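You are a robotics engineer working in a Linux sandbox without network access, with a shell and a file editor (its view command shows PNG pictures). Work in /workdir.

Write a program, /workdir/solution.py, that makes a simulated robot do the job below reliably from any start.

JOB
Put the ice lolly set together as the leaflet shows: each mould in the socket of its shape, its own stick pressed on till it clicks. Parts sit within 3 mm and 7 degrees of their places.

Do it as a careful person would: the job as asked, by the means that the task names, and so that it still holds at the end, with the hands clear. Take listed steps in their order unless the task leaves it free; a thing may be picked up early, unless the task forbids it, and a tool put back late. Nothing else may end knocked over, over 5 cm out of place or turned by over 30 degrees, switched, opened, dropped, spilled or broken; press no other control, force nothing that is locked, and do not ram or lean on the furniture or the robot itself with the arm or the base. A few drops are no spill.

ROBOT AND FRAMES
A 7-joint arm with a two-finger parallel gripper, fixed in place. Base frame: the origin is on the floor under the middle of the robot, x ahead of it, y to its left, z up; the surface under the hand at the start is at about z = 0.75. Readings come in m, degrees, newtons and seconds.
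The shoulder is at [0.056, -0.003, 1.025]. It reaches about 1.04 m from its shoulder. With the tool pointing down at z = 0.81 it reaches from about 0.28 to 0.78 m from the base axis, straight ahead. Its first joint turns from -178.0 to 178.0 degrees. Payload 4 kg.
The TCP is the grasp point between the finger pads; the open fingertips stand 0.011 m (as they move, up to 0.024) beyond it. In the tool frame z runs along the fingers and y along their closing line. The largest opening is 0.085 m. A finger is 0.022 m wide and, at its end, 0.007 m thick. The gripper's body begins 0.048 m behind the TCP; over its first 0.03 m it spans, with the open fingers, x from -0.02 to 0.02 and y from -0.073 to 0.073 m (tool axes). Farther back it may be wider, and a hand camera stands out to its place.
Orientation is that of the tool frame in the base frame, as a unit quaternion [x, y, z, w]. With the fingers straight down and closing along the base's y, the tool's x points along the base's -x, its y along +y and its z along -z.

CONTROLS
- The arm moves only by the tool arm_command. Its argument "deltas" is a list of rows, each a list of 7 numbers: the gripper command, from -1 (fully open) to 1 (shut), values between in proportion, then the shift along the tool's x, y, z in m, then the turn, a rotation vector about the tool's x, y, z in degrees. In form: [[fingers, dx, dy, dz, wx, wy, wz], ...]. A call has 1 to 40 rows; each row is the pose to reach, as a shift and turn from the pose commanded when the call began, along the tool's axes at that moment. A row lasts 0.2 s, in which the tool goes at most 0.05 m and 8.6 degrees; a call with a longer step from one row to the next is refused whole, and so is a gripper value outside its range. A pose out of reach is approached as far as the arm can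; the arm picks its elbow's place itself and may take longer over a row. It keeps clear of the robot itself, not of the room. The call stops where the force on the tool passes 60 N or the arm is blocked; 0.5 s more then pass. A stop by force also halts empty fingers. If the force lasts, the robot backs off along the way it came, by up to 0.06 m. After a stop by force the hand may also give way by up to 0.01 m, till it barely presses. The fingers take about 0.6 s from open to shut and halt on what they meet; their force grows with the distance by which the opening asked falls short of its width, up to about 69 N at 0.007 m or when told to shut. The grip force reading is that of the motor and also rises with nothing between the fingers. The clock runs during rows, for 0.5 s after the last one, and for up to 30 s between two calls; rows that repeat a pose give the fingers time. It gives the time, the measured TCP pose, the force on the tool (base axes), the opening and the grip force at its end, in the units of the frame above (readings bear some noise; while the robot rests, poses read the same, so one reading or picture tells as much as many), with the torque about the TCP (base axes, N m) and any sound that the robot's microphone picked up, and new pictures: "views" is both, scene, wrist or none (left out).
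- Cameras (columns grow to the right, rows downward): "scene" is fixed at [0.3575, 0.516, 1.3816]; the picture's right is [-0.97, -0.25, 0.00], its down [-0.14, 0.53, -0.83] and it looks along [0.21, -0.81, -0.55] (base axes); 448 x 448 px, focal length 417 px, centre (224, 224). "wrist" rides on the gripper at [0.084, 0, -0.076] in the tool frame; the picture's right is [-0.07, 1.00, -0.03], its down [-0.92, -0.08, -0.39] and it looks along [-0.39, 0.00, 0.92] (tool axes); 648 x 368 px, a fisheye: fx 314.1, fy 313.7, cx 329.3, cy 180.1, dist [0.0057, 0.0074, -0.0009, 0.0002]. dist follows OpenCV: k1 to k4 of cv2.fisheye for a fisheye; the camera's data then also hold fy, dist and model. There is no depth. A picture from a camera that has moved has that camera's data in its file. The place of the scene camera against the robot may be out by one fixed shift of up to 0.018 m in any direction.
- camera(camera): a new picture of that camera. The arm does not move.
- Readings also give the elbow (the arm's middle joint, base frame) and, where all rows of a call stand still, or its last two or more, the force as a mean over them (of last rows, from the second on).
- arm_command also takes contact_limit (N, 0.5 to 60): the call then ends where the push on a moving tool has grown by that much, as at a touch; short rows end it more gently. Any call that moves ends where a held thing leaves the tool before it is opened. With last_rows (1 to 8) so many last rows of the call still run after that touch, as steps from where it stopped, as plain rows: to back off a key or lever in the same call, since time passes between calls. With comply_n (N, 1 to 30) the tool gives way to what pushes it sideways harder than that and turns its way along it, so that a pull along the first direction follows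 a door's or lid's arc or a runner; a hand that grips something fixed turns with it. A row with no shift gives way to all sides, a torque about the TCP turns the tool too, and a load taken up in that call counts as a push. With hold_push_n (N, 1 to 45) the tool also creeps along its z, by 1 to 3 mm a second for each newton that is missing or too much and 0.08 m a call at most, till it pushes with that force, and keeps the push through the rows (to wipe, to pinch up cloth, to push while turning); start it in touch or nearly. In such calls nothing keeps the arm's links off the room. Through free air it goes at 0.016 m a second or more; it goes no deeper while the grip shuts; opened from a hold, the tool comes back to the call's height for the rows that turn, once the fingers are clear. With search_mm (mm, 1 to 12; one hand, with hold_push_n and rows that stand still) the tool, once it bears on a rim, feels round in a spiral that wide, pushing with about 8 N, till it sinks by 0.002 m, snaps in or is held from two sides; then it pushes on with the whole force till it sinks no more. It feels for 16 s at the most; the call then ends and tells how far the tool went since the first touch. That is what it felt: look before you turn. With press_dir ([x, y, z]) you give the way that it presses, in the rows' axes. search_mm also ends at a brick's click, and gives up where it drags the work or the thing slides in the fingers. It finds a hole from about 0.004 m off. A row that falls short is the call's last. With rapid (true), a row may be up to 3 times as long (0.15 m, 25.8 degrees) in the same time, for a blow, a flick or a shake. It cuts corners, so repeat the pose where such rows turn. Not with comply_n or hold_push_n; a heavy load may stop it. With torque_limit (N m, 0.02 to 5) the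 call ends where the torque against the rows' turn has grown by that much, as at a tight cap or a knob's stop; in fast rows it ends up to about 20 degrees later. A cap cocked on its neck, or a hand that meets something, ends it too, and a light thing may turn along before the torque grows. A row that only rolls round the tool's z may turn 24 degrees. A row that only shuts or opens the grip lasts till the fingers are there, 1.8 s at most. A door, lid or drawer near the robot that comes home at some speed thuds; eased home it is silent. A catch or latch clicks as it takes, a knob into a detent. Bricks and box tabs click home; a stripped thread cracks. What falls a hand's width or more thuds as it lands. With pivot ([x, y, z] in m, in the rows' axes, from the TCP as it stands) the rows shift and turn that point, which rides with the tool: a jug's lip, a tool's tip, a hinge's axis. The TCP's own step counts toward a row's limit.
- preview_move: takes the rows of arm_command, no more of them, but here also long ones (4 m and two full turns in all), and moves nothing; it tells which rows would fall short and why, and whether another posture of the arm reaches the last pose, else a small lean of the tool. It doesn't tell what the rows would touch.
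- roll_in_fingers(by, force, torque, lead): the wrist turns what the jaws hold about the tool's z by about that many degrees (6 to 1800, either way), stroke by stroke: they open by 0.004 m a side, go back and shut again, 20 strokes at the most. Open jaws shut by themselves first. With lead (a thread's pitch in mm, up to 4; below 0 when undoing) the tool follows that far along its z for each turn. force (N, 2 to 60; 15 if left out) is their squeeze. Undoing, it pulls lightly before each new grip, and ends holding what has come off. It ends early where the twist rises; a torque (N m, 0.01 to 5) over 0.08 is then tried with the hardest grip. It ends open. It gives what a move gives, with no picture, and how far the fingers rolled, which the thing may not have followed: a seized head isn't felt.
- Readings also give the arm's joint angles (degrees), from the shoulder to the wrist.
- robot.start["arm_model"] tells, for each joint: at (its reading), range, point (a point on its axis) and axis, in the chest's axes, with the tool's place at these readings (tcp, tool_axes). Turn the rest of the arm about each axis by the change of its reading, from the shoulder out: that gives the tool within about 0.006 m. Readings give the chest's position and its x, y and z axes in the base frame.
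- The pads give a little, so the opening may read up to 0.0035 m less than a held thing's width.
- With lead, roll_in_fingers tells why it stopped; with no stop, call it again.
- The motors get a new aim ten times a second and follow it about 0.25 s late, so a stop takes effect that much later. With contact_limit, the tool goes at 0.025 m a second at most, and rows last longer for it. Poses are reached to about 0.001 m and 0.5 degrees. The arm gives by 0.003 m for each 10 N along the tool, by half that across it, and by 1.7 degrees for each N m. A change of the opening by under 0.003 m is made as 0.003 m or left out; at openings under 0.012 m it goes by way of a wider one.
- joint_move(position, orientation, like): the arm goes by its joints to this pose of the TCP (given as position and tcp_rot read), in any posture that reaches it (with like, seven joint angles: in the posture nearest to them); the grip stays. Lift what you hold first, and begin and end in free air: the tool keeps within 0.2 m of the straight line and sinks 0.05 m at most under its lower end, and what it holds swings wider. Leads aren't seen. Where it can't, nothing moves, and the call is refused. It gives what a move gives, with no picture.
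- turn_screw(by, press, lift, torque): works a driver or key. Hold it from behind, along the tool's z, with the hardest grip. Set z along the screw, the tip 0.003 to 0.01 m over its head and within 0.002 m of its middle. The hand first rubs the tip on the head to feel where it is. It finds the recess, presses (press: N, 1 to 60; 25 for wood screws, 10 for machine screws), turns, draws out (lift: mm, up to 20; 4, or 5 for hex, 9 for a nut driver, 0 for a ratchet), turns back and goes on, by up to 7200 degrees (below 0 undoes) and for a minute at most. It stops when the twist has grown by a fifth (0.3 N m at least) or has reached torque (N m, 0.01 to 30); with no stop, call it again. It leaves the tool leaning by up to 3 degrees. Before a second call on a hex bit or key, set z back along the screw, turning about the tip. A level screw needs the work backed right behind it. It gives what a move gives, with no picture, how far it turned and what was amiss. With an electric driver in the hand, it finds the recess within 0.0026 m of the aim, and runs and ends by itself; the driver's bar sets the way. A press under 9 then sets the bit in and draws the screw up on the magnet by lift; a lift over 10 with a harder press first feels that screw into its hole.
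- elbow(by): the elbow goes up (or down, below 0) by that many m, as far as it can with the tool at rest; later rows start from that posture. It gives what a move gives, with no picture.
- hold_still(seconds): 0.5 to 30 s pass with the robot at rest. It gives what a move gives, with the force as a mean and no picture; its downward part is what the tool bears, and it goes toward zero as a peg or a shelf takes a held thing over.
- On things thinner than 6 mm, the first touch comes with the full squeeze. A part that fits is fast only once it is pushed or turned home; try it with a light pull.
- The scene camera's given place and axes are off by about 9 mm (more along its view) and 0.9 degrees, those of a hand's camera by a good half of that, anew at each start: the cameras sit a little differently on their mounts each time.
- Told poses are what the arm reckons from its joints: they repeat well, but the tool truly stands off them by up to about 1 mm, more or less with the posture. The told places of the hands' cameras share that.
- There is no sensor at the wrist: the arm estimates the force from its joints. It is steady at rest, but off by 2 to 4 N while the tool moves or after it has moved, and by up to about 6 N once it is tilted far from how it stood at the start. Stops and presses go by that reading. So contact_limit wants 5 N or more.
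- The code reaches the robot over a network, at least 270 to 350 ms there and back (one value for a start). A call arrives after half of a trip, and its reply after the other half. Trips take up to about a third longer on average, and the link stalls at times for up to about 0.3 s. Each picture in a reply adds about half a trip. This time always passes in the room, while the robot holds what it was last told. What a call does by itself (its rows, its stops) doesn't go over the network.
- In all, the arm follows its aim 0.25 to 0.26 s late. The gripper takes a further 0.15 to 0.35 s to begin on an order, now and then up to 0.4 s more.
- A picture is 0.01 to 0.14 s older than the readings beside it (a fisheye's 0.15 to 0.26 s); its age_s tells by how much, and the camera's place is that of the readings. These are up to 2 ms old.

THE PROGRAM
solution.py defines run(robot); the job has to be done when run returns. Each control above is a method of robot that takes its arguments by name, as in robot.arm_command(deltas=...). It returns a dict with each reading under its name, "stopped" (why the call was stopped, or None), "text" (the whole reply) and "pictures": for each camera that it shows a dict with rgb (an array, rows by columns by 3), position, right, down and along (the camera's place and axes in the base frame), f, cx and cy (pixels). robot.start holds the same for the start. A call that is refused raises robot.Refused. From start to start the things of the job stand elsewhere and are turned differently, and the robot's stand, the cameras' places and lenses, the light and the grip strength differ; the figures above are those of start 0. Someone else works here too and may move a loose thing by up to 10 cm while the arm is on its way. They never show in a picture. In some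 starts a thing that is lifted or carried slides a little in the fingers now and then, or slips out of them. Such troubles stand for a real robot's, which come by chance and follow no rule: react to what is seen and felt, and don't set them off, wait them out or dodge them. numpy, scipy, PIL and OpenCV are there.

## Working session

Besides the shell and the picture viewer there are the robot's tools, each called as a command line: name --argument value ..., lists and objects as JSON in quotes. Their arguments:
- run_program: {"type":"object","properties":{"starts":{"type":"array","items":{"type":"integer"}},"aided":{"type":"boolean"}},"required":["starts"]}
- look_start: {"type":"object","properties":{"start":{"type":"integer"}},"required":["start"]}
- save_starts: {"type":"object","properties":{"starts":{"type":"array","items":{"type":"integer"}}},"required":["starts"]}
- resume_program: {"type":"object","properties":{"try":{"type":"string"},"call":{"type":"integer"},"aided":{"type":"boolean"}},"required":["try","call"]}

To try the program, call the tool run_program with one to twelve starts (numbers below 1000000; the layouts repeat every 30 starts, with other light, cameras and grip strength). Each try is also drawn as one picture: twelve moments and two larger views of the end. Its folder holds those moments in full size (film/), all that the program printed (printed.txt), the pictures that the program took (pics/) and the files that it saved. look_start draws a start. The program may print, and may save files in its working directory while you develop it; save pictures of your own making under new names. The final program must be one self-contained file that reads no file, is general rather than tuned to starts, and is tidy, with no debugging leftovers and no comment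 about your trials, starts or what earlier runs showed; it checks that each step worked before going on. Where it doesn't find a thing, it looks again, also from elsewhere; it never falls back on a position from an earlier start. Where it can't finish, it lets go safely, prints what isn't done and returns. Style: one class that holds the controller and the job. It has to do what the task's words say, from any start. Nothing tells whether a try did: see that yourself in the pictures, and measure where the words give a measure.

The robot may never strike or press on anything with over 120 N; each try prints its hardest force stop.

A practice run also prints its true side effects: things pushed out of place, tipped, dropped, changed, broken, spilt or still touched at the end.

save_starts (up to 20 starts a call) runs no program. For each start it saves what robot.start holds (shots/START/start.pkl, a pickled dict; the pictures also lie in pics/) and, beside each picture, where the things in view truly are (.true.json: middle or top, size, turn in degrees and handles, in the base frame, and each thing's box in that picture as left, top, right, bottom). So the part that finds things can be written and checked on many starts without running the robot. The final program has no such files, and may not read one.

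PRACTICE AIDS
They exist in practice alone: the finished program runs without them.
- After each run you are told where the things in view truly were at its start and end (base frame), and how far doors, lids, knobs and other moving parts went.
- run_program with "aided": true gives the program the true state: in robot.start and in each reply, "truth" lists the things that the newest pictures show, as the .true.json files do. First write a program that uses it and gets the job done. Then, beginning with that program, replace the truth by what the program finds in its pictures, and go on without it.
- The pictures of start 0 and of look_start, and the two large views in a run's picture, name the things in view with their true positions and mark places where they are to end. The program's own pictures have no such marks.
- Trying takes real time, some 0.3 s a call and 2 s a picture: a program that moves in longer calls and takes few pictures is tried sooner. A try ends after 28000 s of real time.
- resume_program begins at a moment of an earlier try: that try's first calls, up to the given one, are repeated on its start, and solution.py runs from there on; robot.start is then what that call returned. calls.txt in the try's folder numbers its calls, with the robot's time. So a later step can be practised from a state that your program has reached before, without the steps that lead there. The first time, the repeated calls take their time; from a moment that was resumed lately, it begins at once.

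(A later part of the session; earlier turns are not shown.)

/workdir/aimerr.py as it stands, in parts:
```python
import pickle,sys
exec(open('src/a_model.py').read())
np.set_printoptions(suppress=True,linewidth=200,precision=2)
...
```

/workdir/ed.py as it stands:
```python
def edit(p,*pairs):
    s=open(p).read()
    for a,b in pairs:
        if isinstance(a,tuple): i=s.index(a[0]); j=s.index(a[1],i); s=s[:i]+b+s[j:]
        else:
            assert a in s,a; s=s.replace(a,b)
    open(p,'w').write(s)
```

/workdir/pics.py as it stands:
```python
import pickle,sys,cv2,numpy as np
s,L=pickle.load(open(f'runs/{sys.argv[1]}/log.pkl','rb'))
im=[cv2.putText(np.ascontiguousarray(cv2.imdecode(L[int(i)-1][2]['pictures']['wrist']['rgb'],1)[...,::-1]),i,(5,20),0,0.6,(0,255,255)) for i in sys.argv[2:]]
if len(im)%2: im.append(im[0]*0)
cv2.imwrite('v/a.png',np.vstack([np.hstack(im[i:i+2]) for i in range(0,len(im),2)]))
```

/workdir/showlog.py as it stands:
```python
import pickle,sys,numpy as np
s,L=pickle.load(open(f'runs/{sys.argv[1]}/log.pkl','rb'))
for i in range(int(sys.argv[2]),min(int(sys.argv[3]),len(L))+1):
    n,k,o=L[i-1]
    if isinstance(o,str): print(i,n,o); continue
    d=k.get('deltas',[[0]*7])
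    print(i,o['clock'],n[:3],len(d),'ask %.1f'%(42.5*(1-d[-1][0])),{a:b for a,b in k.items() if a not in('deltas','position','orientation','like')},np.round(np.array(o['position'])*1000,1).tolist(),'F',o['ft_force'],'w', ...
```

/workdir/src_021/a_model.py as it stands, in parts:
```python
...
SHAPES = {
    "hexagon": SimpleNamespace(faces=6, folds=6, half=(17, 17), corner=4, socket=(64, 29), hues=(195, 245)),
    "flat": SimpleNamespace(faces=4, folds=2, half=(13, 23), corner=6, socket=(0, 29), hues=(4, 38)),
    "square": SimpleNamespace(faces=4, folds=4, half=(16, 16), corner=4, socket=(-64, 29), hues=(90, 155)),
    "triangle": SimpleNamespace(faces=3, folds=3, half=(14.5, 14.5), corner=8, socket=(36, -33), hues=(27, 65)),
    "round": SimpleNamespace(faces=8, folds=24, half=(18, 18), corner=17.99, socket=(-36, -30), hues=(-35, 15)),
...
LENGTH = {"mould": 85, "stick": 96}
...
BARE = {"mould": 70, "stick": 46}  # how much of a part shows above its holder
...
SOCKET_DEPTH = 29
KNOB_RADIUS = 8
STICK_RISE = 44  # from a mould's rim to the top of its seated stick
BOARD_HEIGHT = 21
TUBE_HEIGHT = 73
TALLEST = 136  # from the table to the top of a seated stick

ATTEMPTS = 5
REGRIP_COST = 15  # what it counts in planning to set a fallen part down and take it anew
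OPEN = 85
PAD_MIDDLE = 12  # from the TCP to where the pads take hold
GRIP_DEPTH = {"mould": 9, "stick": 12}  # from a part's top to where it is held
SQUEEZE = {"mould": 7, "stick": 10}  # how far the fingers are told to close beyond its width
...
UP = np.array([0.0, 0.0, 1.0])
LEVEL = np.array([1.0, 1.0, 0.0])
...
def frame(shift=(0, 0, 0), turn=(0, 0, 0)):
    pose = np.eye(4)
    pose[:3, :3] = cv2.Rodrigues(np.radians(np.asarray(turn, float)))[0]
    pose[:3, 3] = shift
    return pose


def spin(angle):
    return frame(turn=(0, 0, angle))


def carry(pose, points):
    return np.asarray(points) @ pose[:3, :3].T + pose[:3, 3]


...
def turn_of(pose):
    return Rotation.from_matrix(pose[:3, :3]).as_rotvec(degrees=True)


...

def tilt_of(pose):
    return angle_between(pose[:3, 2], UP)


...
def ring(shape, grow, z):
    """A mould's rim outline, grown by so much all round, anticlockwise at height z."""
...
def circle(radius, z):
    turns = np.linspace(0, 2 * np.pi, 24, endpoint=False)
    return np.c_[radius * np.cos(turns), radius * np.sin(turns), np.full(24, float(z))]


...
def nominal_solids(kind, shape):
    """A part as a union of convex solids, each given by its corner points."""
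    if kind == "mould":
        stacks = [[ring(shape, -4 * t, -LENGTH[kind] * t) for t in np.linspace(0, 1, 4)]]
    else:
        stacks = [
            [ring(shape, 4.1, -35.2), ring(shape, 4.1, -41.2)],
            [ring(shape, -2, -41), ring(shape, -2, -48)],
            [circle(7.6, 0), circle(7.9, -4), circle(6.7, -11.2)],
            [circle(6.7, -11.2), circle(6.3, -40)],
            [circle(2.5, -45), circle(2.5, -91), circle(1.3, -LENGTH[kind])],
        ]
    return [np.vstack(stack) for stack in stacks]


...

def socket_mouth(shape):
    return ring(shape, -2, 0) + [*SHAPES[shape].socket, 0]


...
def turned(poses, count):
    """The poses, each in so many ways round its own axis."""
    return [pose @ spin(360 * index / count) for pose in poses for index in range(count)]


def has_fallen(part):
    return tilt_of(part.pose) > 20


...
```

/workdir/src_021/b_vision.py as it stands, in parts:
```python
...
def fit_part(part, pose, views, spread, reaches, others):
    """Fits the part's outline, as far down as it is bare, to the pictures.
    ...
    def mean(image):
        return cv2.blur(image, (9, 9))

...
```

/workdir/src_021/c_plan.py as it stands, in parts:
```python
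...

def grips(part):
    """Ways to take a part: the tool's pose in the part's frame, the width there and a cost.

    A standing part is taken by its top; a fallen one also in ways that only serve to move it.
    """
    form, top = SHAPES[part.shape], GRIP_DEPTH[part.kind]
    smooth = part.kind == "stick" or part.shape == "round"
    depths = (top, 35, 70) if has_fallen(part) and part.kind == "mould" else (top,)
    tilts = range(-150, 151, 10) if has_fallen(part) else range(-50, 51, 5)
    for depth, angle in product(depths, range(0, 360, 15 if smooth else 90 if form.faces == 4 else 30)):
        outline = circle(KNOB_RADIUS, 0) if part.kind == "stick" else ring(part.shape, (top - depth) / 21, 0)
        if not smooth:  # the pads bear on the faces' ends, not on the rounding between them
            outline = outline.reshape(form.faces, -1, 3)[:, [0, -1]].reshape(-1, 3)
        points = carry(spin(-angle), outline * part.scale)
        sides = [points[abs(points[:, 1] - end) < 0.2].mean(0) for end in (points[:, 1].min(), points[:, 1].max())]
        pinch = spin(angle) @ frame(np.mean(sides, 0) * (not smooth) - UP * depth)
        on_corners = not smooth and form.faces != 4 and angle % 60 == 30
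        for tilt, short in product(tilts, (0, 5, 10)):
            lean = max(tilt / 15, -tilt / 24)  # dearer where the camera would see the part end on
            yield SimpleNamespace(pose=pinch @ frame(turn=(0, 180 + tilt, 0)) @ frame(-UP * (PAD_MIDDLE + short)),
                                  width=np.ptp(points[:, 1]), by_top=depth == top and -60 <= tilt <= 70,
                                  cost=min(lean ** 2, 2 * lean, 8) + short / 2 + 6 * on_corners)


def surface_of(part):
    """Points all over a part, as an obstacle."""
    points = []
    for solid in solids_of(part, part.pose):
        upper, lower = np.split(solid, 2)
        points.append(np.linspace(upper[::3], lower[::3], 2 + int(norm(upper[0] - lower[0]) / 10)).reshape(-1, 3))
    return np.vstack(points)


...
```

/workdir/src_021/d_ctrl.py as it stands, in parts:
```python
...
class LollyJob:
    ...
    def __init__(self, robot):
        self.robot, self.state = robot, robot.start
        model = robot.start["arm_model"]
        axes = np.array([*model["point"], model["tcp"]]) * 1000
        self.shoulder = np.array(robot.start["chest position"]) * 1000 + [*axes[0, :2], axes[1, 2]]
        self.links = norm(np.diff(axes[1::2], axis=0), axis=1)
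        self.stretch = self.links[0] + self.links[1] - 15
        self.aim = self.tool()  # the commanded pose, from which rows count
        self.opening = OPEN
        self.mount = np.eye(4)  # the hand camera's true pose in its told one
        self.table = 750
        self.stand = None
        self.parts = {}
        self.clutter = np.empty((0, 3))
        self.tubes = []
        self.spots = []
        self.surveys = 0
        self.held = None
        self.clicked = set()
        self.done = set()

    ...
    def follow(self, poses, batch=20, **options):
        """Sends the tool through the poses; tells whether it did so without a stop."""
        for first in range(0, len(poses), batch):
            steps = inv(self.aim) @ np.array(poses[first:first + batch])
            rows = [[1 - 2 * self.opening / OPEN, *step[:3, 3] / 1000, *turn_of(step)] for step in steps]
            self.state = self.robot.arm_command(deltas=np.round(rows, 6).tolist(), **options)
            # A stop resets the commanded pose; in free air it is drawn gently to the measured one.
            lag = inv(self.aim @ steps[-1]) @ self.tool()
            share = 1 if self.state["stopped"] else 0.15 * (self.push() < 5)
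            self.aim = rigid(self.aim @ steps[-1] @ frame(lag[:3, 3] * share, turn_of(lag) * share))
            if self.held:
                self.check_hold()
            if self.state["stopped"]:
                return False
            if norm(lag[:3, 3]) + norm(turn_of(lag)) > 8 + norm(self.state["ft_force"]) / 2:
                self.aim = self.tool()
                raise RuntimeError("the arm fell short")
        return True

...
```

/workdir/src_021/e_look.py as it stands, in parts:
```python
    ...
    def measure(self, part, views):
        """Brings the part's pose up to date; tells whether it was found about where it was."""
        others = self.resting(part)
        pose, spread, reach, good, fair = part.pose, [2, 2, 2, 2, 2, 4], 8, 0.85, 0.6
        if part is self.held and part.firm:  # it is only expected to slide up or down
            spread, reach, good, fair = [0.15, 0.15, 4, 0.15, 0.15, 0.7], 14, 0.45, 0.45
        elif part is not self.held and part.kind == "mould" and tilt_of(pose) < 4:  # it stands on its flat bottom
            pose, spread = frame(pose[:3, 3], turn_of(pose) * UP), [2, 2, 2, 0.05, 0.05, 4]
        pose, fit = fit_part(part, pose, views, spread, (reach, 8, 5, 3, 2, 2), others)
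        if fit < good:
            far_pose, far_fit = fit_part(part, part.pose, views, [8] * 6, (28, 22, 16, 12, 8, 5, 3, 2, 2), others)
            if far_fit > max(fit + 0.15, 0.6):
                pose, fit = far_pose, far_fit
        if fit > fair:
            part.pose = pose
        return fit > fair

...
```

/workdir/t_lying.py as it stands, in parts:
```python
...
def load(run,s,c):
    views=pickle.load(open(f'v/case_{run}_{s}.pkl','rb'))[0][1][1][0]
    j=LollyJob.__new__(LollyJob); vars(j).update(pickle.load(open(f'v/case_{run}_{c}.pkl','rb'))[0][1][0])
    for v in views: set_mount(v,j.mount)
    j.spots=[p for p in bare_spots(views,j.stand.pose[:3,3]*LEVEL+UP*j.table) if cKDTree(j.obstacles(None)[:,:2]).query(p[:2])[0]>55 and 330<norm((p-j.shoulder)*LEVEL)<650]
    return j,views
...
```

```bash
cd /workdir
sed -n '/== mould triangle call 120/,/== mould round/p' runs/021_start106/dev.txt | grep -v stopped | cut -c1-150 | head -42; python3 showlog.py 021_start106 134 141 | cut -c1-130; python3 pics.py 021_start106 131 133
```

```text
== mould triangle call 120 clock 269.2 at [614.3 379.3 867.4] tilt 0
   choose_grip tilt 10 cost 6.4 q [32. 51.  0. 61.  5. 60. 31.] t0.3
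   measure #122 mould [1.0] d [-0.   0.1 -0.7] [-0.   0.1 -0.6] 
   measure #124 mould [0.99] d [-0.1 -0.1 -0.6] [ 0.  -0.   0.1] 
   pick w 38.4/39.0 F 47.2 q [30. 48. -6. 55. -1. 67. 27.]
   measure #130 mould* [0.07, 0.27] d [0. 0. 0.] [0. 0. 0.] 
   measure_stand #130 [0.75, 1.0, 1.0, 1.0, 1.0] d [-0.1  0.6] 0.1 
   measure #132 mould* [0.08, 0.32] d [0. 0. 0.] [-0. -0.  0.] 
   measure_stand #132 [0.84, 1.0, 0.98, 1.0, 0.98] d [ 0.  -0.1] 0.1 
   push_home False off [ 0.6  0.1 19.9] F [-0.7, -0.3, -0.9] q [ 13.  30.   8. 102.  -7.  38.   6.]
   measure #158 mould* [0.49, 0.49] d [0. 0. 0.] [-0. -0. -0.] 
   measure_stand #158 [0.77, 1.0, 1.0, 1.0, 1.0] d [-0.1 -0.2] -0.3 
   measure #160 mould* [0.33, 0.39] d [0. 0. 0.] [-0.  0. -0.] 
   measure_stand #160 [0.86, 1.0, 0.99, 1.0, 0.98] d [ 0.1 -0. ] 0.1 
   push_home False off [ 0.2 -0.  19.4] F [0.0, 0.1, -0.3] q [ 11.  30.   5. 102.  -6.  38.   6.]
   measure #186 mould* [0.51, 0.51] d [0. 0. 0.] [-0. -0.  0.] 
   measure_stand #186 [0.77, 1.0, 1.0, 1.0, 1.0] d [-0.7 -0.2] -0.4 
   measure #188 mould* [0.39, 0.44] d [0. 0. 0.] [-0. -0.  0.] 
   measure_stand #188 [0.8, 1.0, 0.96, 1.0, 1.0] d [0.1 0.1] 0.2 
   push_home False off [ 0.  -0.3 26.6] F [-2.4, 1.4, 0.9] q [ 10.  29.   4. 102.  -4.  38.   4.]
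  !! place #212 it does not go in
At the triangle mould: it does not go in.
   measure #214 mould* [0.48, 0.48] d [0. 0. 0.] [-0. -0. -0.] 
   let_go [0.96, 0.66]
   set_down #224 spots 16 q [  2.  22. -12. 110.  -6.  43.  61.]
   measure_stand #256 [0.94, 0.93, 0.94, 1.0, 1.0] d [-0.  -0.7] -0.1 
   take_stock #256 stand [586.  109.3 788.5] [  0.    0.  -82.3] k 1.072 parts 10 ss:1.00/0 fs:1.00/1 hs:0.99/0 rs:0.99/0 ts:0.99/0 rm:1.00/0 tm:1.00/
== mould triangle call 256 clock 525.6 at [462.4 142.9 843.6] tilt 0
   choose_grip tilt 0 cost 6.0 q [ 19.  30.   0. 107.   0.  43.  41.] t0.4
   measure #259 mould [1.0] d [ 0.1 -0.7 -0.9] [ 0.1 -0.2 -0.4] 
   measure #261 mould [1.0] d [-0.1  0.2  0.1] [ 0.  -0.  -0.6] 
   pick w 38.4/39.0 F 46.8 q [ 11.  25. -11. 103.   6.  52.  34.]
   measure #267 mould* [1.0] d [ 0.2 -0.1  0.7] [ 0.  -0.1  0.5] 
   measure_stand #267 [0.79, 0.78, 1.0, 0.98, 1.0] d [-0.1  0.4] 0.1 
   measure #269 mould* [0.97] d [ 0.2 -0.   0.3] [ 0.1 -0.1  0. ] 
   measure_stand #269 [0.86, 0.77, 0.98, 0.98, 0.99] d [ 0.2 -0. ] -0.0 
   push_home True off [-0.4 -0.1  0.5] F [0.2, -0.5, 1.7] q [ 8. 37.  1. 92. -1. 51.  1.]
   let_go [0.85, 0.48]
   measure_stand #282 [0.82, 0.78, 0.99, 0.95, 0.9] d [-0.1  0.1] -0.1 
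   place ok
== mould round call 282 clock 589.0 at [619.5 488.4 866.5] tilt 0
134 300.0 arm 7 ask 32.0 {'contact_limit': 7} [552.6, 66.7, 887.6] F [-0.1, 0.2, -0.4] w 0.038 43.0  
135 301.3 arm 2 ask 32.0 {} [553.3, 66.6, 892.3] F [-0.4, 0.5, -0.9] w 0.038 43.0  
136 302.6 arm 2 ask 32.0 {} [553.1, 66.6, 892.0] F [-0.3, 0.5, -0.9] w 0.038 43.5  
137 307.1 arm 33 ask 32.0 {'contact_limit': 7} [552.5, 67.1, 871.0] F [0.6, -0.3, -0.1] w 0.038 43.8 stopped in row 18: the force 
138 308.3 arm 2 ask 32.0 {} [552.8, 67.1, 875.0] F [0.0, 1.4, -1.7] w 0.038 43.6  
139 309.6 arm 2 ask 32.0 {} [552.2, 66.7, 875.2] F [0.2, 1.9, -0.9] w 0.038 43.8  
140 311.8 arm 21 ask 32.0 {'contact_limit': 7} [552.5, 66.9, 871.0] F [0.1, -0.8, -1.0] w 0.038 43.5 stopped in row 7: the force o
141 313.1 arm 2 ask 32.0 {} [552.1, 66.7, 875.8] F [0.0, 0.2, -1.7] w 0.038 43.3  Traceback (most recent call last):
  File "/workdir/pics.py", line 3, in <module>
    im=[cv2.putText(np.ascontiguousarray(cv2.imdecode(L[int(i)-1][2]['pictures']['wrist']['rgb'],1)[...,::-1]),i,(5,20),0,0.6,(0,255,255)) for i in sys.argv[2:]]
                                                      ~~~~~~~~~~~~~~~~~~~~~~~~~~^^^^^^^^^
KeyError: 'wrist'
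```

View /workdir/v/a.png

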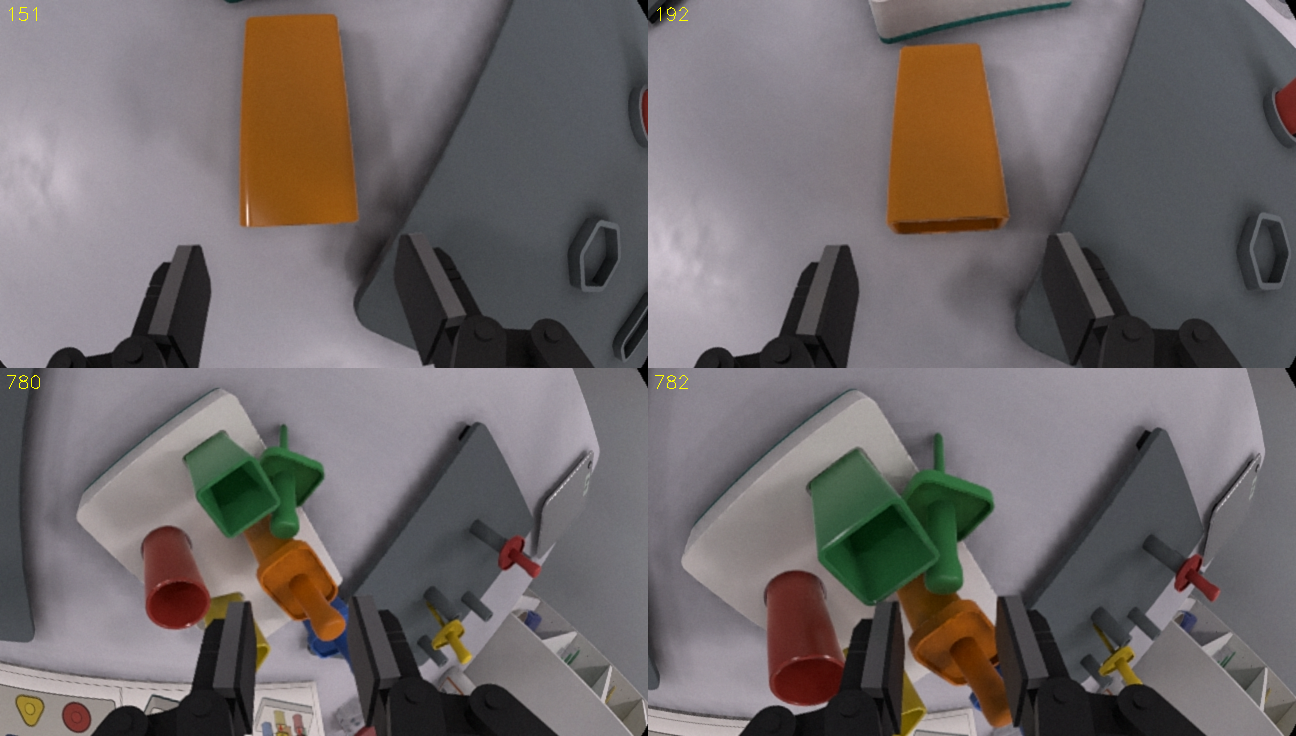

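```bash
cd /workdir && python3 pics.py 021_start106 124 130 158 267 && python3 showlog.py 021_start106 125 130 | cut -c1-130
```

```text
125 279.4 arm 3 ask 54.0 {} [608.9, 369.8, 902.4] F [-0.4, -0.8, -1.3] w 0.0545 0.2  
126 282.3 arm 10 ask 54.0 {'contact_limit': 8} [611.8, 376.0, 868.5] F [-0.1, -0.7, 1.0] w 0.0545 0.1  
127 284.8 arm 4 ask 32.0 {} [611.9, 375.9, 869.0] F [0.0, -0.7, 0.9] w 0.0384 47.3  
128 286.9 arm 6 ask 32.0 {} [611.7, 375.3, 927.0] F [0.1, -0.3, -2.4] w 0.0384 47.2  
129 291.2 arm 17 ask 32.0 {} [543.5, 135.5, 971.4] F [0.6, 0.6, 0.1] w 0.038 43.6  
130 292.3 arm 1 ask 32.0 {'views': 'wrist'} [543.5, 135.5, 971.5] F [0.4, 0.6, 0.2] w 0.038 43.3  
```

View /workdir/v/a.png

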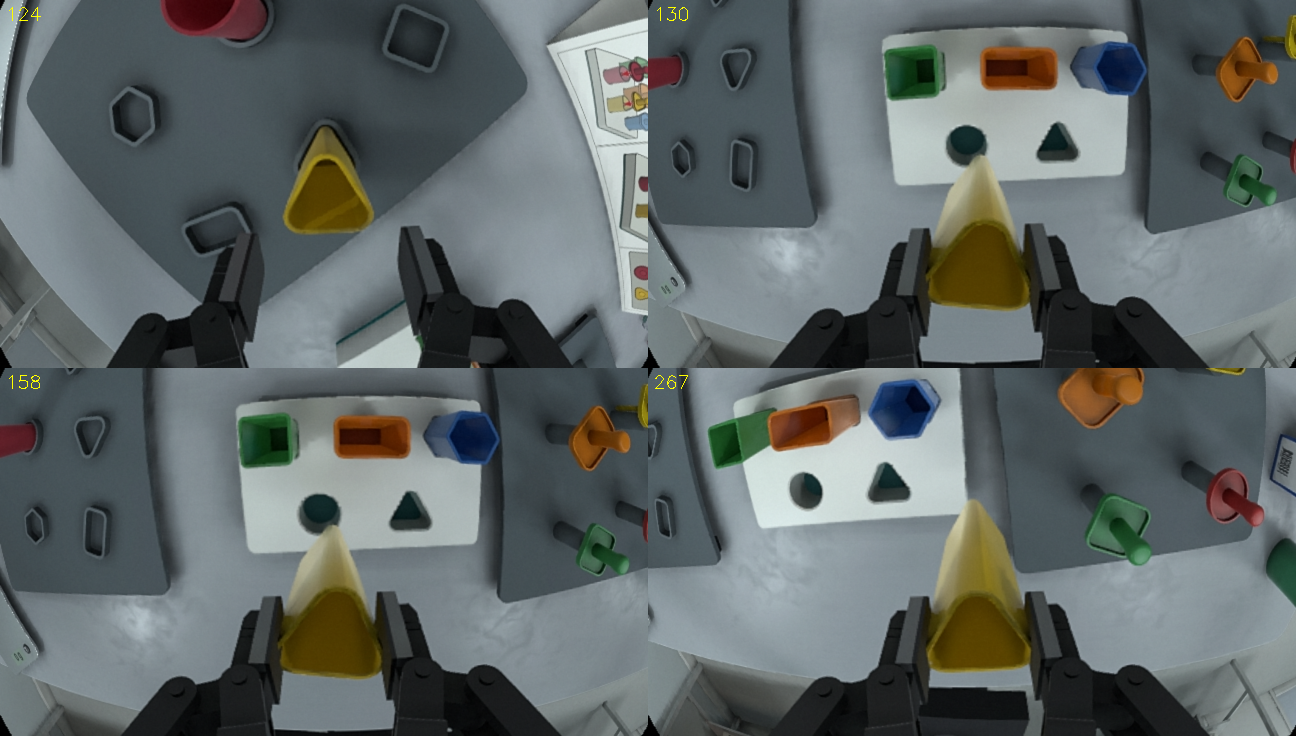

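```bash
cd /workdir && cat replay.py case.py && timeout 500 python3 replay.py 021_start106 130 158 | tail -3 && python3 case.py 021_start106_130 021_start106_158
```

```text
# replay.py RUN [calls to draw...] : feeds the logged replies to the run's own solution.py (or the current sources with NEW=1)
import pickle,sys,os,cv2,numpy as np,copy
run=sys.argv[1]; draw=[int(a) for a in sys.argv[2:]]
start,L=pickle.load(open(f'runs/{run}/log.pkl','rb'))
class End(BaseException): pass
class Fake:
    class Refused(Exception): pass
    def __init__(s): s.start=start; s.i=0
    def __getattr__(s,n):
        def f(**k):
            if s.i>=len(L) or (draw and s.i>=max(draw)): raise End
            m,kk,o=L[s.i]; s.i+=1
            if isinstance(o,str): raise s.Refused(o)
            return {**o,'pictures':{c:{**p,'rgb':cv2.imdecode(p['rgb'],1)} for c,p in o['pictures'].items()}}
        return f
G={'REPLAY':1}; exec(compile(open('solution.py' if os.environ.get('NEW') else f'runs/{run}/solution.py').read(),'solution.py','exec'),G)
F=Fake(); J=G['LollyJob']; saved={}
def keep(name):
    g=getattr(J,name)
    def f(j,*a):
        if name!='survey' and F.i in draw: saved.setdefault(F.i,[]).append((name,copy.deepcopy(({k:v for k,v in vars(j).items() if k!='robot'},a))))
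        r=g(j,*a)
        if name=='survey' and F.i in draw: saved.setdefault(F.i,[]).append((name,copy.deepcopy(({k:v for k,v in vars(j).items() if k!='robot'},(r,)))))
        return r
    setattr(J,name,f)
for n in ('measure','measure_stand','survey','choose_grip'): keep(n)
out=sys.stdout; sys.stdout=open('v/replay.txt','w')
try: G['run'](F)
except End: pass
sys.stdout=out
for i,v in saved.items(): pickle.dump(v,open(f'v/case_{run}_{i}.pkl','wb')); print(i,[n for n,_ in v])
# case.py RUN_call[:index] ... : redoes a saved measure with the current sources and draws it
import pickle,sys,glob
exec(''.join(open(f).read() for f in sorted(glob.glob('src/[a-f]_*.py'))))
np.set_printoptions(suppress=True,linewidth=200,precision=2)
def load(a):
    n,_,i=a.partition(':'); name,(d,args)=pickle.load(open(f'v/case_{n}.pkl','rb'))[int(i or 0)]
    j=LollyJob.__new__(LollyJob); j.__dict__.update(d); return j,name,args
def drawn(j,part,view,R=70,Z=4):
    c=np.int32(project(view,middle_of(part))); M=np.float32([[Z,0,-Z*(c[0]-R)],[0,Z,-Z*(c[1]-R)]])
    im=cv2.warpAffine(np.uint8(np.clip(view.rgb[...,::-1]*(0.6+0.4*uncovered(view,[])[...,None]),0,255)),M,(2*R*Z,2*R*Z))
    P,H=silhouette(view,solids_of(part,part.pose)); px,nm=with_normals(view,P,H); f,good=colour_edges(view,likeness(view,part),px,nm,2)
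    for p,q,g in zip(px,f,good):
        cv2.circle(im,np.int32(M@[*p,1]),1,(0,255,0) if g else (0,0,255),-1)
        if g: cv2.circle(im,np.int32(M@[*q,1]),1,(255,0,255),-1)
    return im
if __name__=='__main__':
    ims=[]
    for a in sys.argv[1:]:
        j,name,(part,views)=load(a); b=part.pose.copy(); ok=j.measure(part,views)
        print(a,ok,fit_part(part,part.pose,views,[.01]*6,(2,),j.resting(part))[1],(part.pose-b)[:3,3],turn_of(part.pose@inv(b)),part.hue,part.saturation)
        big=part is j.held
        ims.append(cv2.resize(drawn(j,part,views[-1],120 if big else 70,3 if big else 4),(560,560),interpolation=cv2.INTER_AREA))
    while len(ims)%3 and len(ims)>3: ims.append(ims[0]*0)
    cv2.imwrite('v/c.png',np.vstack([np.hstack(ims[i:i+3]) for i in range(0,len(ims),3)]))
130 ['measure', 'measure_stand']
158 ['measure', 'measure_stand']
021_start106_130 False 0.04326923076923077 [0. 0. 0.] [0. 0. 0.] 44.44100803622874 0.7939966064088405
021_start106_158 False 0.03349282296650718 [0. 0. 0.] [-0. -0. -0.] 44.44100803622874 0.7939966064088405
```

View /workdir/v/c.png

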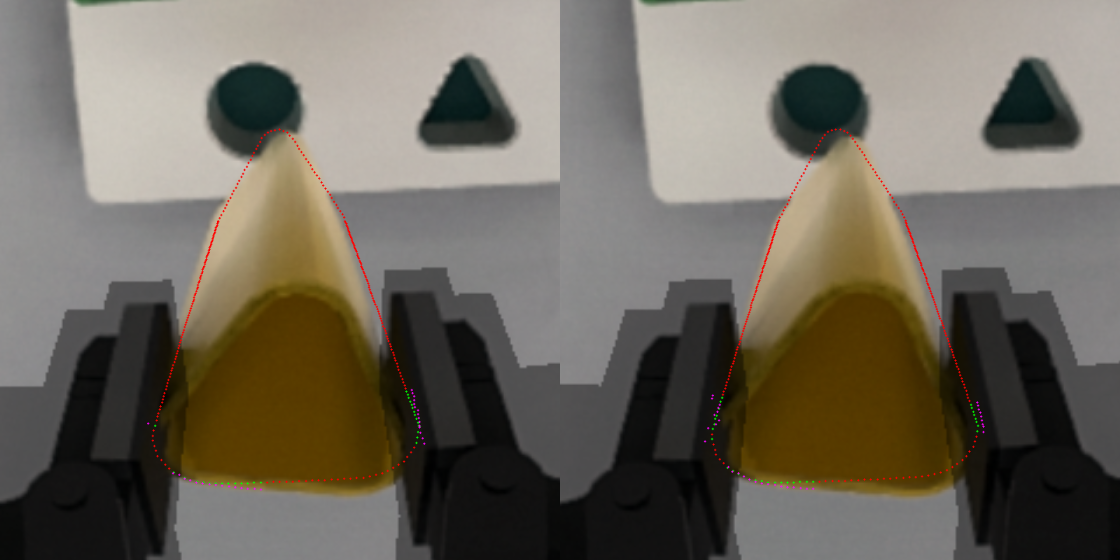

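```bash
cd /workdir
for d in runs/01[3-9]_* runs/021_*; do f=$d/dev.txt; [ -f $f ] || f=$d/printed.txt; awk -v d=$d '/^==/{p=$2" "$3} /left the tool/{print d, p, $1, $(NF-4)}' $f; done; ls -d runs/01[3-9]_* runs/021_* | wc -l; cat t_held.py | head -30; cat t_lying.py
```

```text
runs/013_start1 mould square #96 thud
runs/019_start1 mould square #106 thud
runs/019_start8 mould flat #77 None
runs/021_start100 mould square #104 thud
runs/021_start102 mould square #105 None
runs/021_start111 mould flat #77 None
28
import pickle,numpy as np,glob,re,sys,copy
exec(''.join(open(f).read() for f in sorted(glob.glob('src/[a-f]_*.py'))))
np.set_printoptions(precision=1,suppress=True)
C={'016_start2':[52,77,102,131,156,250,310,428,454,482],'016_start3':[55,80,105,133,158,185,210,239,264,289],'016_start6':[53,79,105,135,162,188]}
V=[None,[8]*6,[2,2,2,2,2,4],[.15,.15,4,.15,.15,.7]]
tot=[[] for v in V]
for run,calls in C.items():
    s,L=pickle.load(open(f'runs/{run}/log.pkl','rb'))
    for c in calls:
        name,(J,(part,views))=pickle.load(open(f'v/case_{run}_{c}.pkl','rb'))[0]
        t=[t for t in L[c-1][2]['truth'] if t['name']==f'{part.shape} lolly {part.kind}']
        if not t: continue
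        line=f'{run[-1]} {c} {part.shape[0]}{part.kind[0]} g{np.degrees(np.arcsin(part.in_hand[0,2])):.0f}'
        for k,v in enumerate(V):
            pose,fit=(part.pose,0) if v is None else fit_part(part,part.pose,views,v,(16,12,8,5,3,3),[])
            e=carry(pose,[0,0,-LENGTH[part.kind]/2*part.scale])-np.array(t[0]['centre'])*1000
            line+=f' | {fit:.2f} {norm(e[:2]):.1f} {e[2]:+.1f}'; tot[k].append((norm(e[:2]),e[2]))
        print(line)
print([np.sqrt((np.array(t)**2).mean(0)).round(2).tolist() for t in tot])
import pickle,numpy as np,glob,sys,copy,time
exec(''.join(open(f).read() for f in sorted(glob.glob('src/[a-f]_*.py'))))
from scipy.spatial import ConvexHull
np.set_printoptions(precision=0,suppress=True)
def load(run,s,c):
    views=pickle.load(open(f'v/case_{run}_{s}.pkl','rb'))[0][1][1][0]
    j=LollyJob.__new__(LollyJob); vars(j).update(pickle.load(open(f'v/case_{run}_{c}.pkl','rb'))[0][1][0])
    for v in views: set_mount(v,j.mount)
    j.spots=[p for p in bare_spots(views,j.stand.pose[:3,3]*LEVEL+UP*j.table) if cKDTree(j.obstacles(None)[:,:2]).query(p[:2])[0]>55 and 330<norm((p-j.shoulder)*LEVEL)<650]
    return j,views
J=[load('019_start17',31,42),load('019_start8',33,44)]
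if sys.argv[1]=='s':
    ims=[]
    for j,views in J:
        v=views_of(views,j.stand.pose[:3,3],80,1)[0]; im=np.uint8(np.clip(v.rgb[...,::-1],0,255)).copy(); print(len(j.spots))
        for p in j.spots: cv2.polylines(im,[np.int32(project(v,circle(20,5)+p))],True,(0,255,0))
        ims.append(im)
    cv2.imwrite('v/a.png',np.hstack(ims)); sys.exit()
rng=np.random.default_rng(int(sys.argv[2]) if sys.argv[2:] else 0); res={}
for n in range(int(sys.argv[1])):
    j=copy.deepcopy(J[n//10%2][0]); key=ORDER[n%10]; p=j.parts[key]
    for k in ORDER[:n%10]: j.done.add(k); j.parts[k].pose=seat_of(j.parts[k],j.stand)
    pts=np.vstack(nominal_solids(*key))*p.scale; H=ConvexHull(pts); com=-UP*(45 if p.kind=='mould' else 38)*p.scale
    home=p.pose[:3,3].copy(); obs=cKDTree(j.obstacles(p)[:,:2])
    while 1:
        d=unit(rng.normal(size=3)*[1,1,.3])
        for _ in range(6): e=H.equations[np.argmax((H.equations[:,:3]@d)/-(H.equations@[*com,1]))]; d=e[:3]
        at=(home+(j.stand.pose[:3,3]-home)*rng.uniform(0,1.2)+rng.normal(size=3)*60)*LEVEL
        R=np.eye(4); R[:3,:3]=Rotation.align_vectors([-UP],[d])[0].as_matrix()
        p.pose=frame(at+UP*(j.table-e@[*com,1]+(8 if norm(at-home*LEVEL)<110 else 0)))@spin(rng.uniform(0,360))@R@frame(-com)
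        if 20<tilt_of(p.pose)<160 and obs.query(surface_of(p)[:,:2])[0].min()>6: break
    t=time.time(); info=''
    out=''; T0=p.pose
    try:
      for _ in range(4):
        g=p.grip=j.choose_grip(p); p.in_hand=inv(g.pose); fallen=has_fallen(p)
        cr=j.crowding(p.pose@g.pose,g.width+15,thinned(j.obstacles(None),4),surface_of(p)[:,2].min()); j.held=p
        info+=' g%.0f c%.0f'%(np.degrees(np.arctan2(p.in_hand[0,2],-p.in_hand[2,2])),cr)
        if cr>25: out+='T'
        if not fallen or g.by_top and j.choose_place(j.seats(p))[1]<REGRIP_COST: out+='d'; break
        pl,c=j.choose_place(j.standing_places(p) if g.by_top else [])
        if c<40: out+='s'
        else: pl,c=j.choose_place(*j.lying_places(p)); out+='l' if c<100 else 'X'
        info+=' p%.0f'%c; j.held=None
        if c<100: p.pose=pl
      else: out+='L'
    except RuntimeError: out+='N'
    p.pose=T0; info+=' t%.0f'%(time.time()-t)
    res.setdefault(p.kind,Counter())[out]+=1
    if not out.islower(): print(n,key[1][:3],key[0],out,'r',norm(at).round(),'tilt %.0f'%tilt_of(p.pose),'out %.0f'%angle_between(p.pose[:3,2]*LEVEL,at),'near %.0f'%obs.query(p.pose[:2,3])[0],info)
print(res)
```

```bash
cd /workdir; python3 - <<'E'
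import cv2,numpy as np,glob
ims=[cv2.resize(cv2.imread(glob.glob(f'shots/{i}/pics/*scene.png')[0]),(224,224),interpolation=cv2.INTER_AREA)[60:] for i in range(30)]
cv2.imwrite('v/a.png',np.vstack([np.hstack(ims[i:i+6]) for i in range(0,30,6)]))
E
```

```text
(no output)
```

View /workdir/v/a.png

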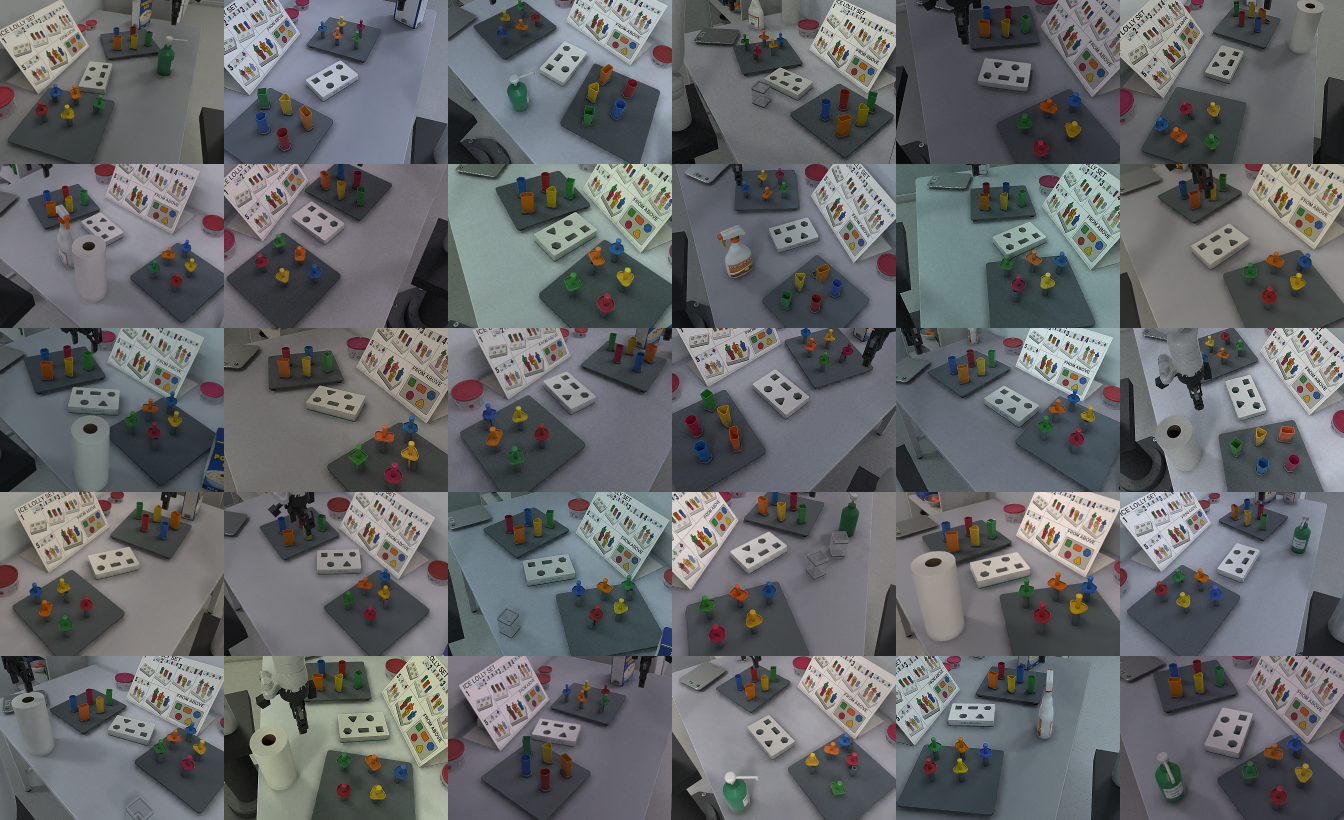

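```bash
cd /workdir && python3 - <<'E'
from ed import edit
edit('src/a_model.py',
('def tilt_of(pose):', '''def apart(one, other):
    """How far two poses are from each other, millimetres and degrees counted alike."""
    step = inv(one) @ other
    return norm(step[:3, 3]) + norm(turn_of(step))


def tilt_of(pose):'''),
('TUBE_HEIGHT = 73\n','HOLDER_HEIGHT = {"mould": 30, "stick": 73}  # the rings and tubes on the boards, above the table\nLYING_TILT = {"mould": 87, "stick": 111}\n'),
('REGRIP_COST = 15  # what it counts in planning to set a fallen part down and take it anew\n','''REGRIP_COST = 15  # what it counts in planning to set a fallen part down and take it anew
# Where a part that won't go in is tried next: ahead, aside and turned.
HOPS = ((0, 0, 0), (-1.5, 0, 0), (1.5, 0, 0), (0, 0, 4), (0, 0, -4), (0, 1.5, 0), (0, -1.5, 0), (-3, 0, 0), (3, 0, 0))
'''),
('def socket_mouth(shape):','''def holder_of(part):
    """The rim of the ring or tube that a part stands in."""
    rim = ring(part.shape, 0, -LENGTH["mould"]) if part.kind == "mould" else circle(14, -BARE["stick"])
    return carry(part.pose, rim * part.scale) * LEVEL + UP * HOLDER_HEIGHT[part.kind] * part.scale


def socket_mouth(shape):'''))
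edit('src/c_plan.py',
(('def grips(part):','def surface_of'),'''def grips(part):
    """Ways to take a part: the tool's pose in the part's frame, the width there and a cost.

    A standing part is taken by its top; a fallen one also in ways that only serve to move it.
    """
    form, top = SHAPES[part.shape], GRIP_DEPTH[part.kind]
    smooth = part.kind == "stick" or part.shape == "round"
    depths = (top, 35, 70) if part.kind == "mould" else (top, 68)
    tilts = range(-150, 151, 10) if has_fallen(part) else range(-50, 51, 5)
    angles = range(0, 360, 15 if smooth else 90 if form.faces == 4 else 30)
    for depth, angle in product(depths if has_fallen(part) else [top], angles):
        if part.kind == "stick":
            outline = circle(KNOB_RADIUS if depth == top else BLADE_RADIUS, 0)
        else:
            outline = ring(part.shape, (top - depth) / 21, 0)
        if not smooth:  # the pads bear on the faces' ends, not on the rounding between them
            outline = outline.reshape(form.faces, -1, 3)[:, [0, -1]].reshape(-1, 3)
        points = carry(spin(-angle), outline * part.scale)
        sides = [points[abs(points[:, 1] - end) < 0.2].mean(0) for end in (points[:, 1].min(), points[:, 1].max())]
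        pinch = spin(angle) @ frame(np.mean(sides, 0) * (not smooth) - UP * depth)
        on_corners = not smooth and form.faces != 4 and angle % 60 == 30
        for tilt, short in product(tilts, (0, 4, 8)):
            lean = max(tilt / 15, -tilt / 24)  # dearer where the camera would see the part end on
            yield SimpleNamespace(pose=pinch @ frame(turn=(0, 180 + tilt, 0)) @ frame(-UP * (PAD_MIDDLE + short)),
                                  width=np.ptp(points[:, 1]), by_top=depth == top and abs(tilt) <= 70,
                                  cost=min(lean ** 2, 2 * lean, 8) + short / 2 + 6 * on_corners,
                                  regrips=1 if part.kind == "mould" and depth == top and abs(tilt) <= 50 else 2)


'''))
edit('src/a_model.py',
('KNOB_RADIUS = 8\n','KNOB_RADIUS = 8\nBLADE_RADIUS = 2.5\n'),
('[circle(2.5, -45), circle(2.5, -91),','[circle(BLADE_RADIUS, -45), circle(BLADE_RADIUS, -91),'))
edit('src/d_ctrl.py',
('        self.tubes = []\n','        self.holders = []\n'),
('        self.held = None\n        self.clicked','        self.held = None\n        self.tried = []  # the tool\'s poses at grips that are not to be repeated lightly\n        self.clicked'),
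('norm(lag[:3, 3]) + norm(turn_of(lag)) > 8','apart(np.eye(4), lag) > 10'))
edit('src/e_look.py',
(('        if fit < good:\n','        if fit > fair:'),'''        pale = SimpleNamespace(**vars(part) | {"saturation": 0.5})  # as it looks under a gloss
        for look, spread, reaches in ((pale, spread, (reach,)), *product((part, pale), [[8] * 6], [(28, 22, 16, 12)])):
            if fit < good:
                other_pose, other_fit = fit_part(look, start, views, spread, (*reaches, 8, 5, 3, 2, 2), others)
                if other_fit > max(fit + 0.15, 0.6):
                    pose, fit = other_pose, other_fit
'''),
('pose, spread, reach, good, fair = part.pose,','start, spread, reach, good, fair = part.pose,'),
('14, 0.45, 0.45','14, 0.6, 0.45'),
('''tilt_of(pose) < 4:  # it stands on its flat bottom
            pose, spread = frame(pose[:3, 3], turn_of(pose) * UP), [2, 2, 2, 0.05, 0.05, 4]
        pose, fit = fit_part(part, pose,''','''tilt_of(start) < 4:  # it stands on its flat bottom
            start, spread = frame(start[:3, 3], turn_of(start) * UP), [2, 2, 2, 0.05, 0.05, 4]
        pose, fit = fit_part(part, start,'''))
E
sed -n '/def measure(/,/return fit/p' src/e_look.py; python3 case.py 021_start106_130 021_start106_158
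```

```text
    def measure(self, part, views):
        """Brings the part's pose up to date; tells whether it was found about where it was."""
        others = self.resting(part)
        start, spread, reach, good, fair = part.pose, [2, 2, 2, 2, 2, 4], 8, 0.85, 0.6
        if part is self.held and part.firm:  # it is only expected to slide up or down
            spread, reach, good, fair = [0.15, 0.15, 4, 0.15, 0.15, 0.7], 14, 0.6, 0.45
        elif part is not self.held and part.kind == "mould" and tilt_of(start) < 4:  # it stands on its flat bottom
            start, spread = frame(start[:3, 3], turn_of(start) * UP), [2, 2, 2, 0.05, 0.05, 4]
        pose, fit = fit_part(part, start, views, spread, (reach, 8, 5, 3, 2, 2), others)
        pale = SimpleNamespace(**vars(part) | {"saturation": 0.5})  # as it looks under a gloss
        for look, spread, reaches in ((pale, spread, (reach,)), *product((part, pale), [[8] * 6], [(28, 22, 16, 12)])):
            if fit < good:
                other_pose, other_fit = fit_part(look, start, views, spread, (*reaches, 8, 5, 3, 2, 2), others)
                if other_fit > max(fit + 0.15, 0.6):
                    pose, fit = other_pose, other_fit
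        if fit > fair:
            part.pose = pose
        return fit > fair
021_start106_130 True 0.15714285714285714 [0.08 0.38 2.52] [ 0.1  -0.19 -5.24] 44.44100803622874 0.7939966064088405
021_start106_158 True 0.41346153846153844 [-1.02 -0.7   1.56] [-0.01 -0.11 -9.6 ] 44.44100803622874 0.7939966064088405
```

View /workdir/v/c.png

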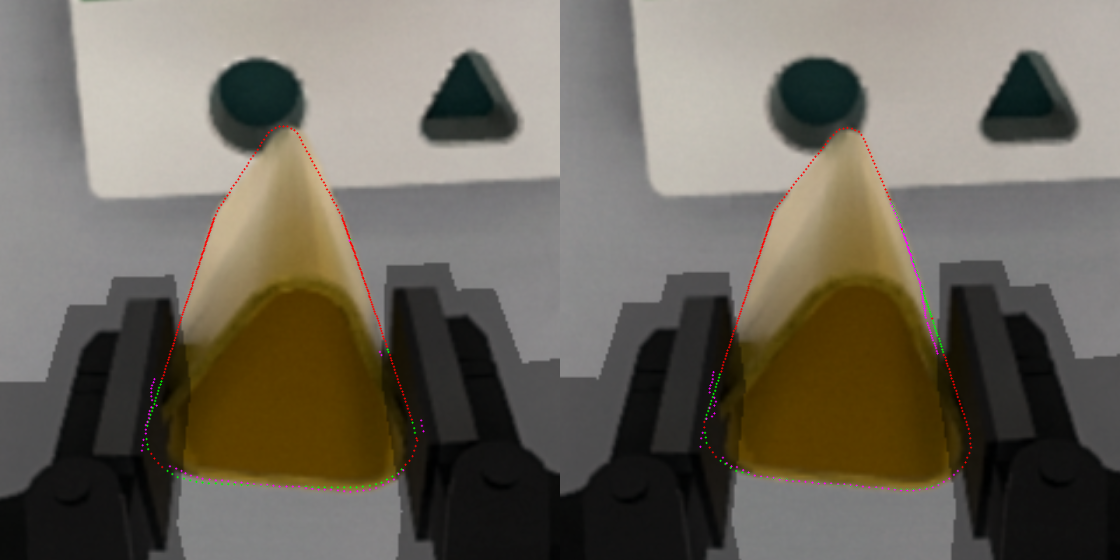

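```bash
cd /workdir && cat > t_held2.py <<'E'
import pickle,glob,sys,re
out=[]
for src in ('src_021','src'):
    G={}; exec(''.join(open(f).read() for f in sorted(glob.glob(src+'/[a-f]_*.py'))),G); np=G['np']; E=[]; logs={}
    for f in sorted(glob.glob('v/case_01[6-9]_*.pkl')):
        run,c=re.match(r'v/case_(.*)_(\d+).pkl',f).groups(); name,(d,args)=pickle.load(open(f,'rb'))[0]
        if name!='measure': continue
        if run not in logs: logs={run:pickle.load(open(f'runs/{run}/log.pkl','rb'))[1]}
        part,views=args; t=[t for t in logs[run][int(c)-1][2].get('truth',[]) if t['name']==f'{part.shape} lolly {part.kind}']
        if not t: continue
        j=G['LollyJob'].__new__(G['LollyJob']); vars(j).update(d); part.firm=getattr(part,'firm',True)
        ok=j.measure(part,views); e=G['carry'](part.pose,[0,0,-G['LENGTH'][part.kind]/2*part.scale])-np.array(t[0]['centre'])*1000
        E.append((f,ok,round(np.hypot(*e[:2]),1),round(e[2],1)))
    out.append(E)
print(len(E))
for a,b in zip(*out):
    if a!=b: print(*a,'->',*b[1:])
E
timeout 500 python3 t_held2.py
```

```text
33
v/case_016_start2_156.pkl True 1.0 -1.5 -> True 4.6 -2.7
v/case_016_start2_77.pkl True 0.1 -0.0 -> True 0.2 0.0
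v/case_016_start3_133.pkl True 1.1 0.7 -> True 1.3 0.6
```

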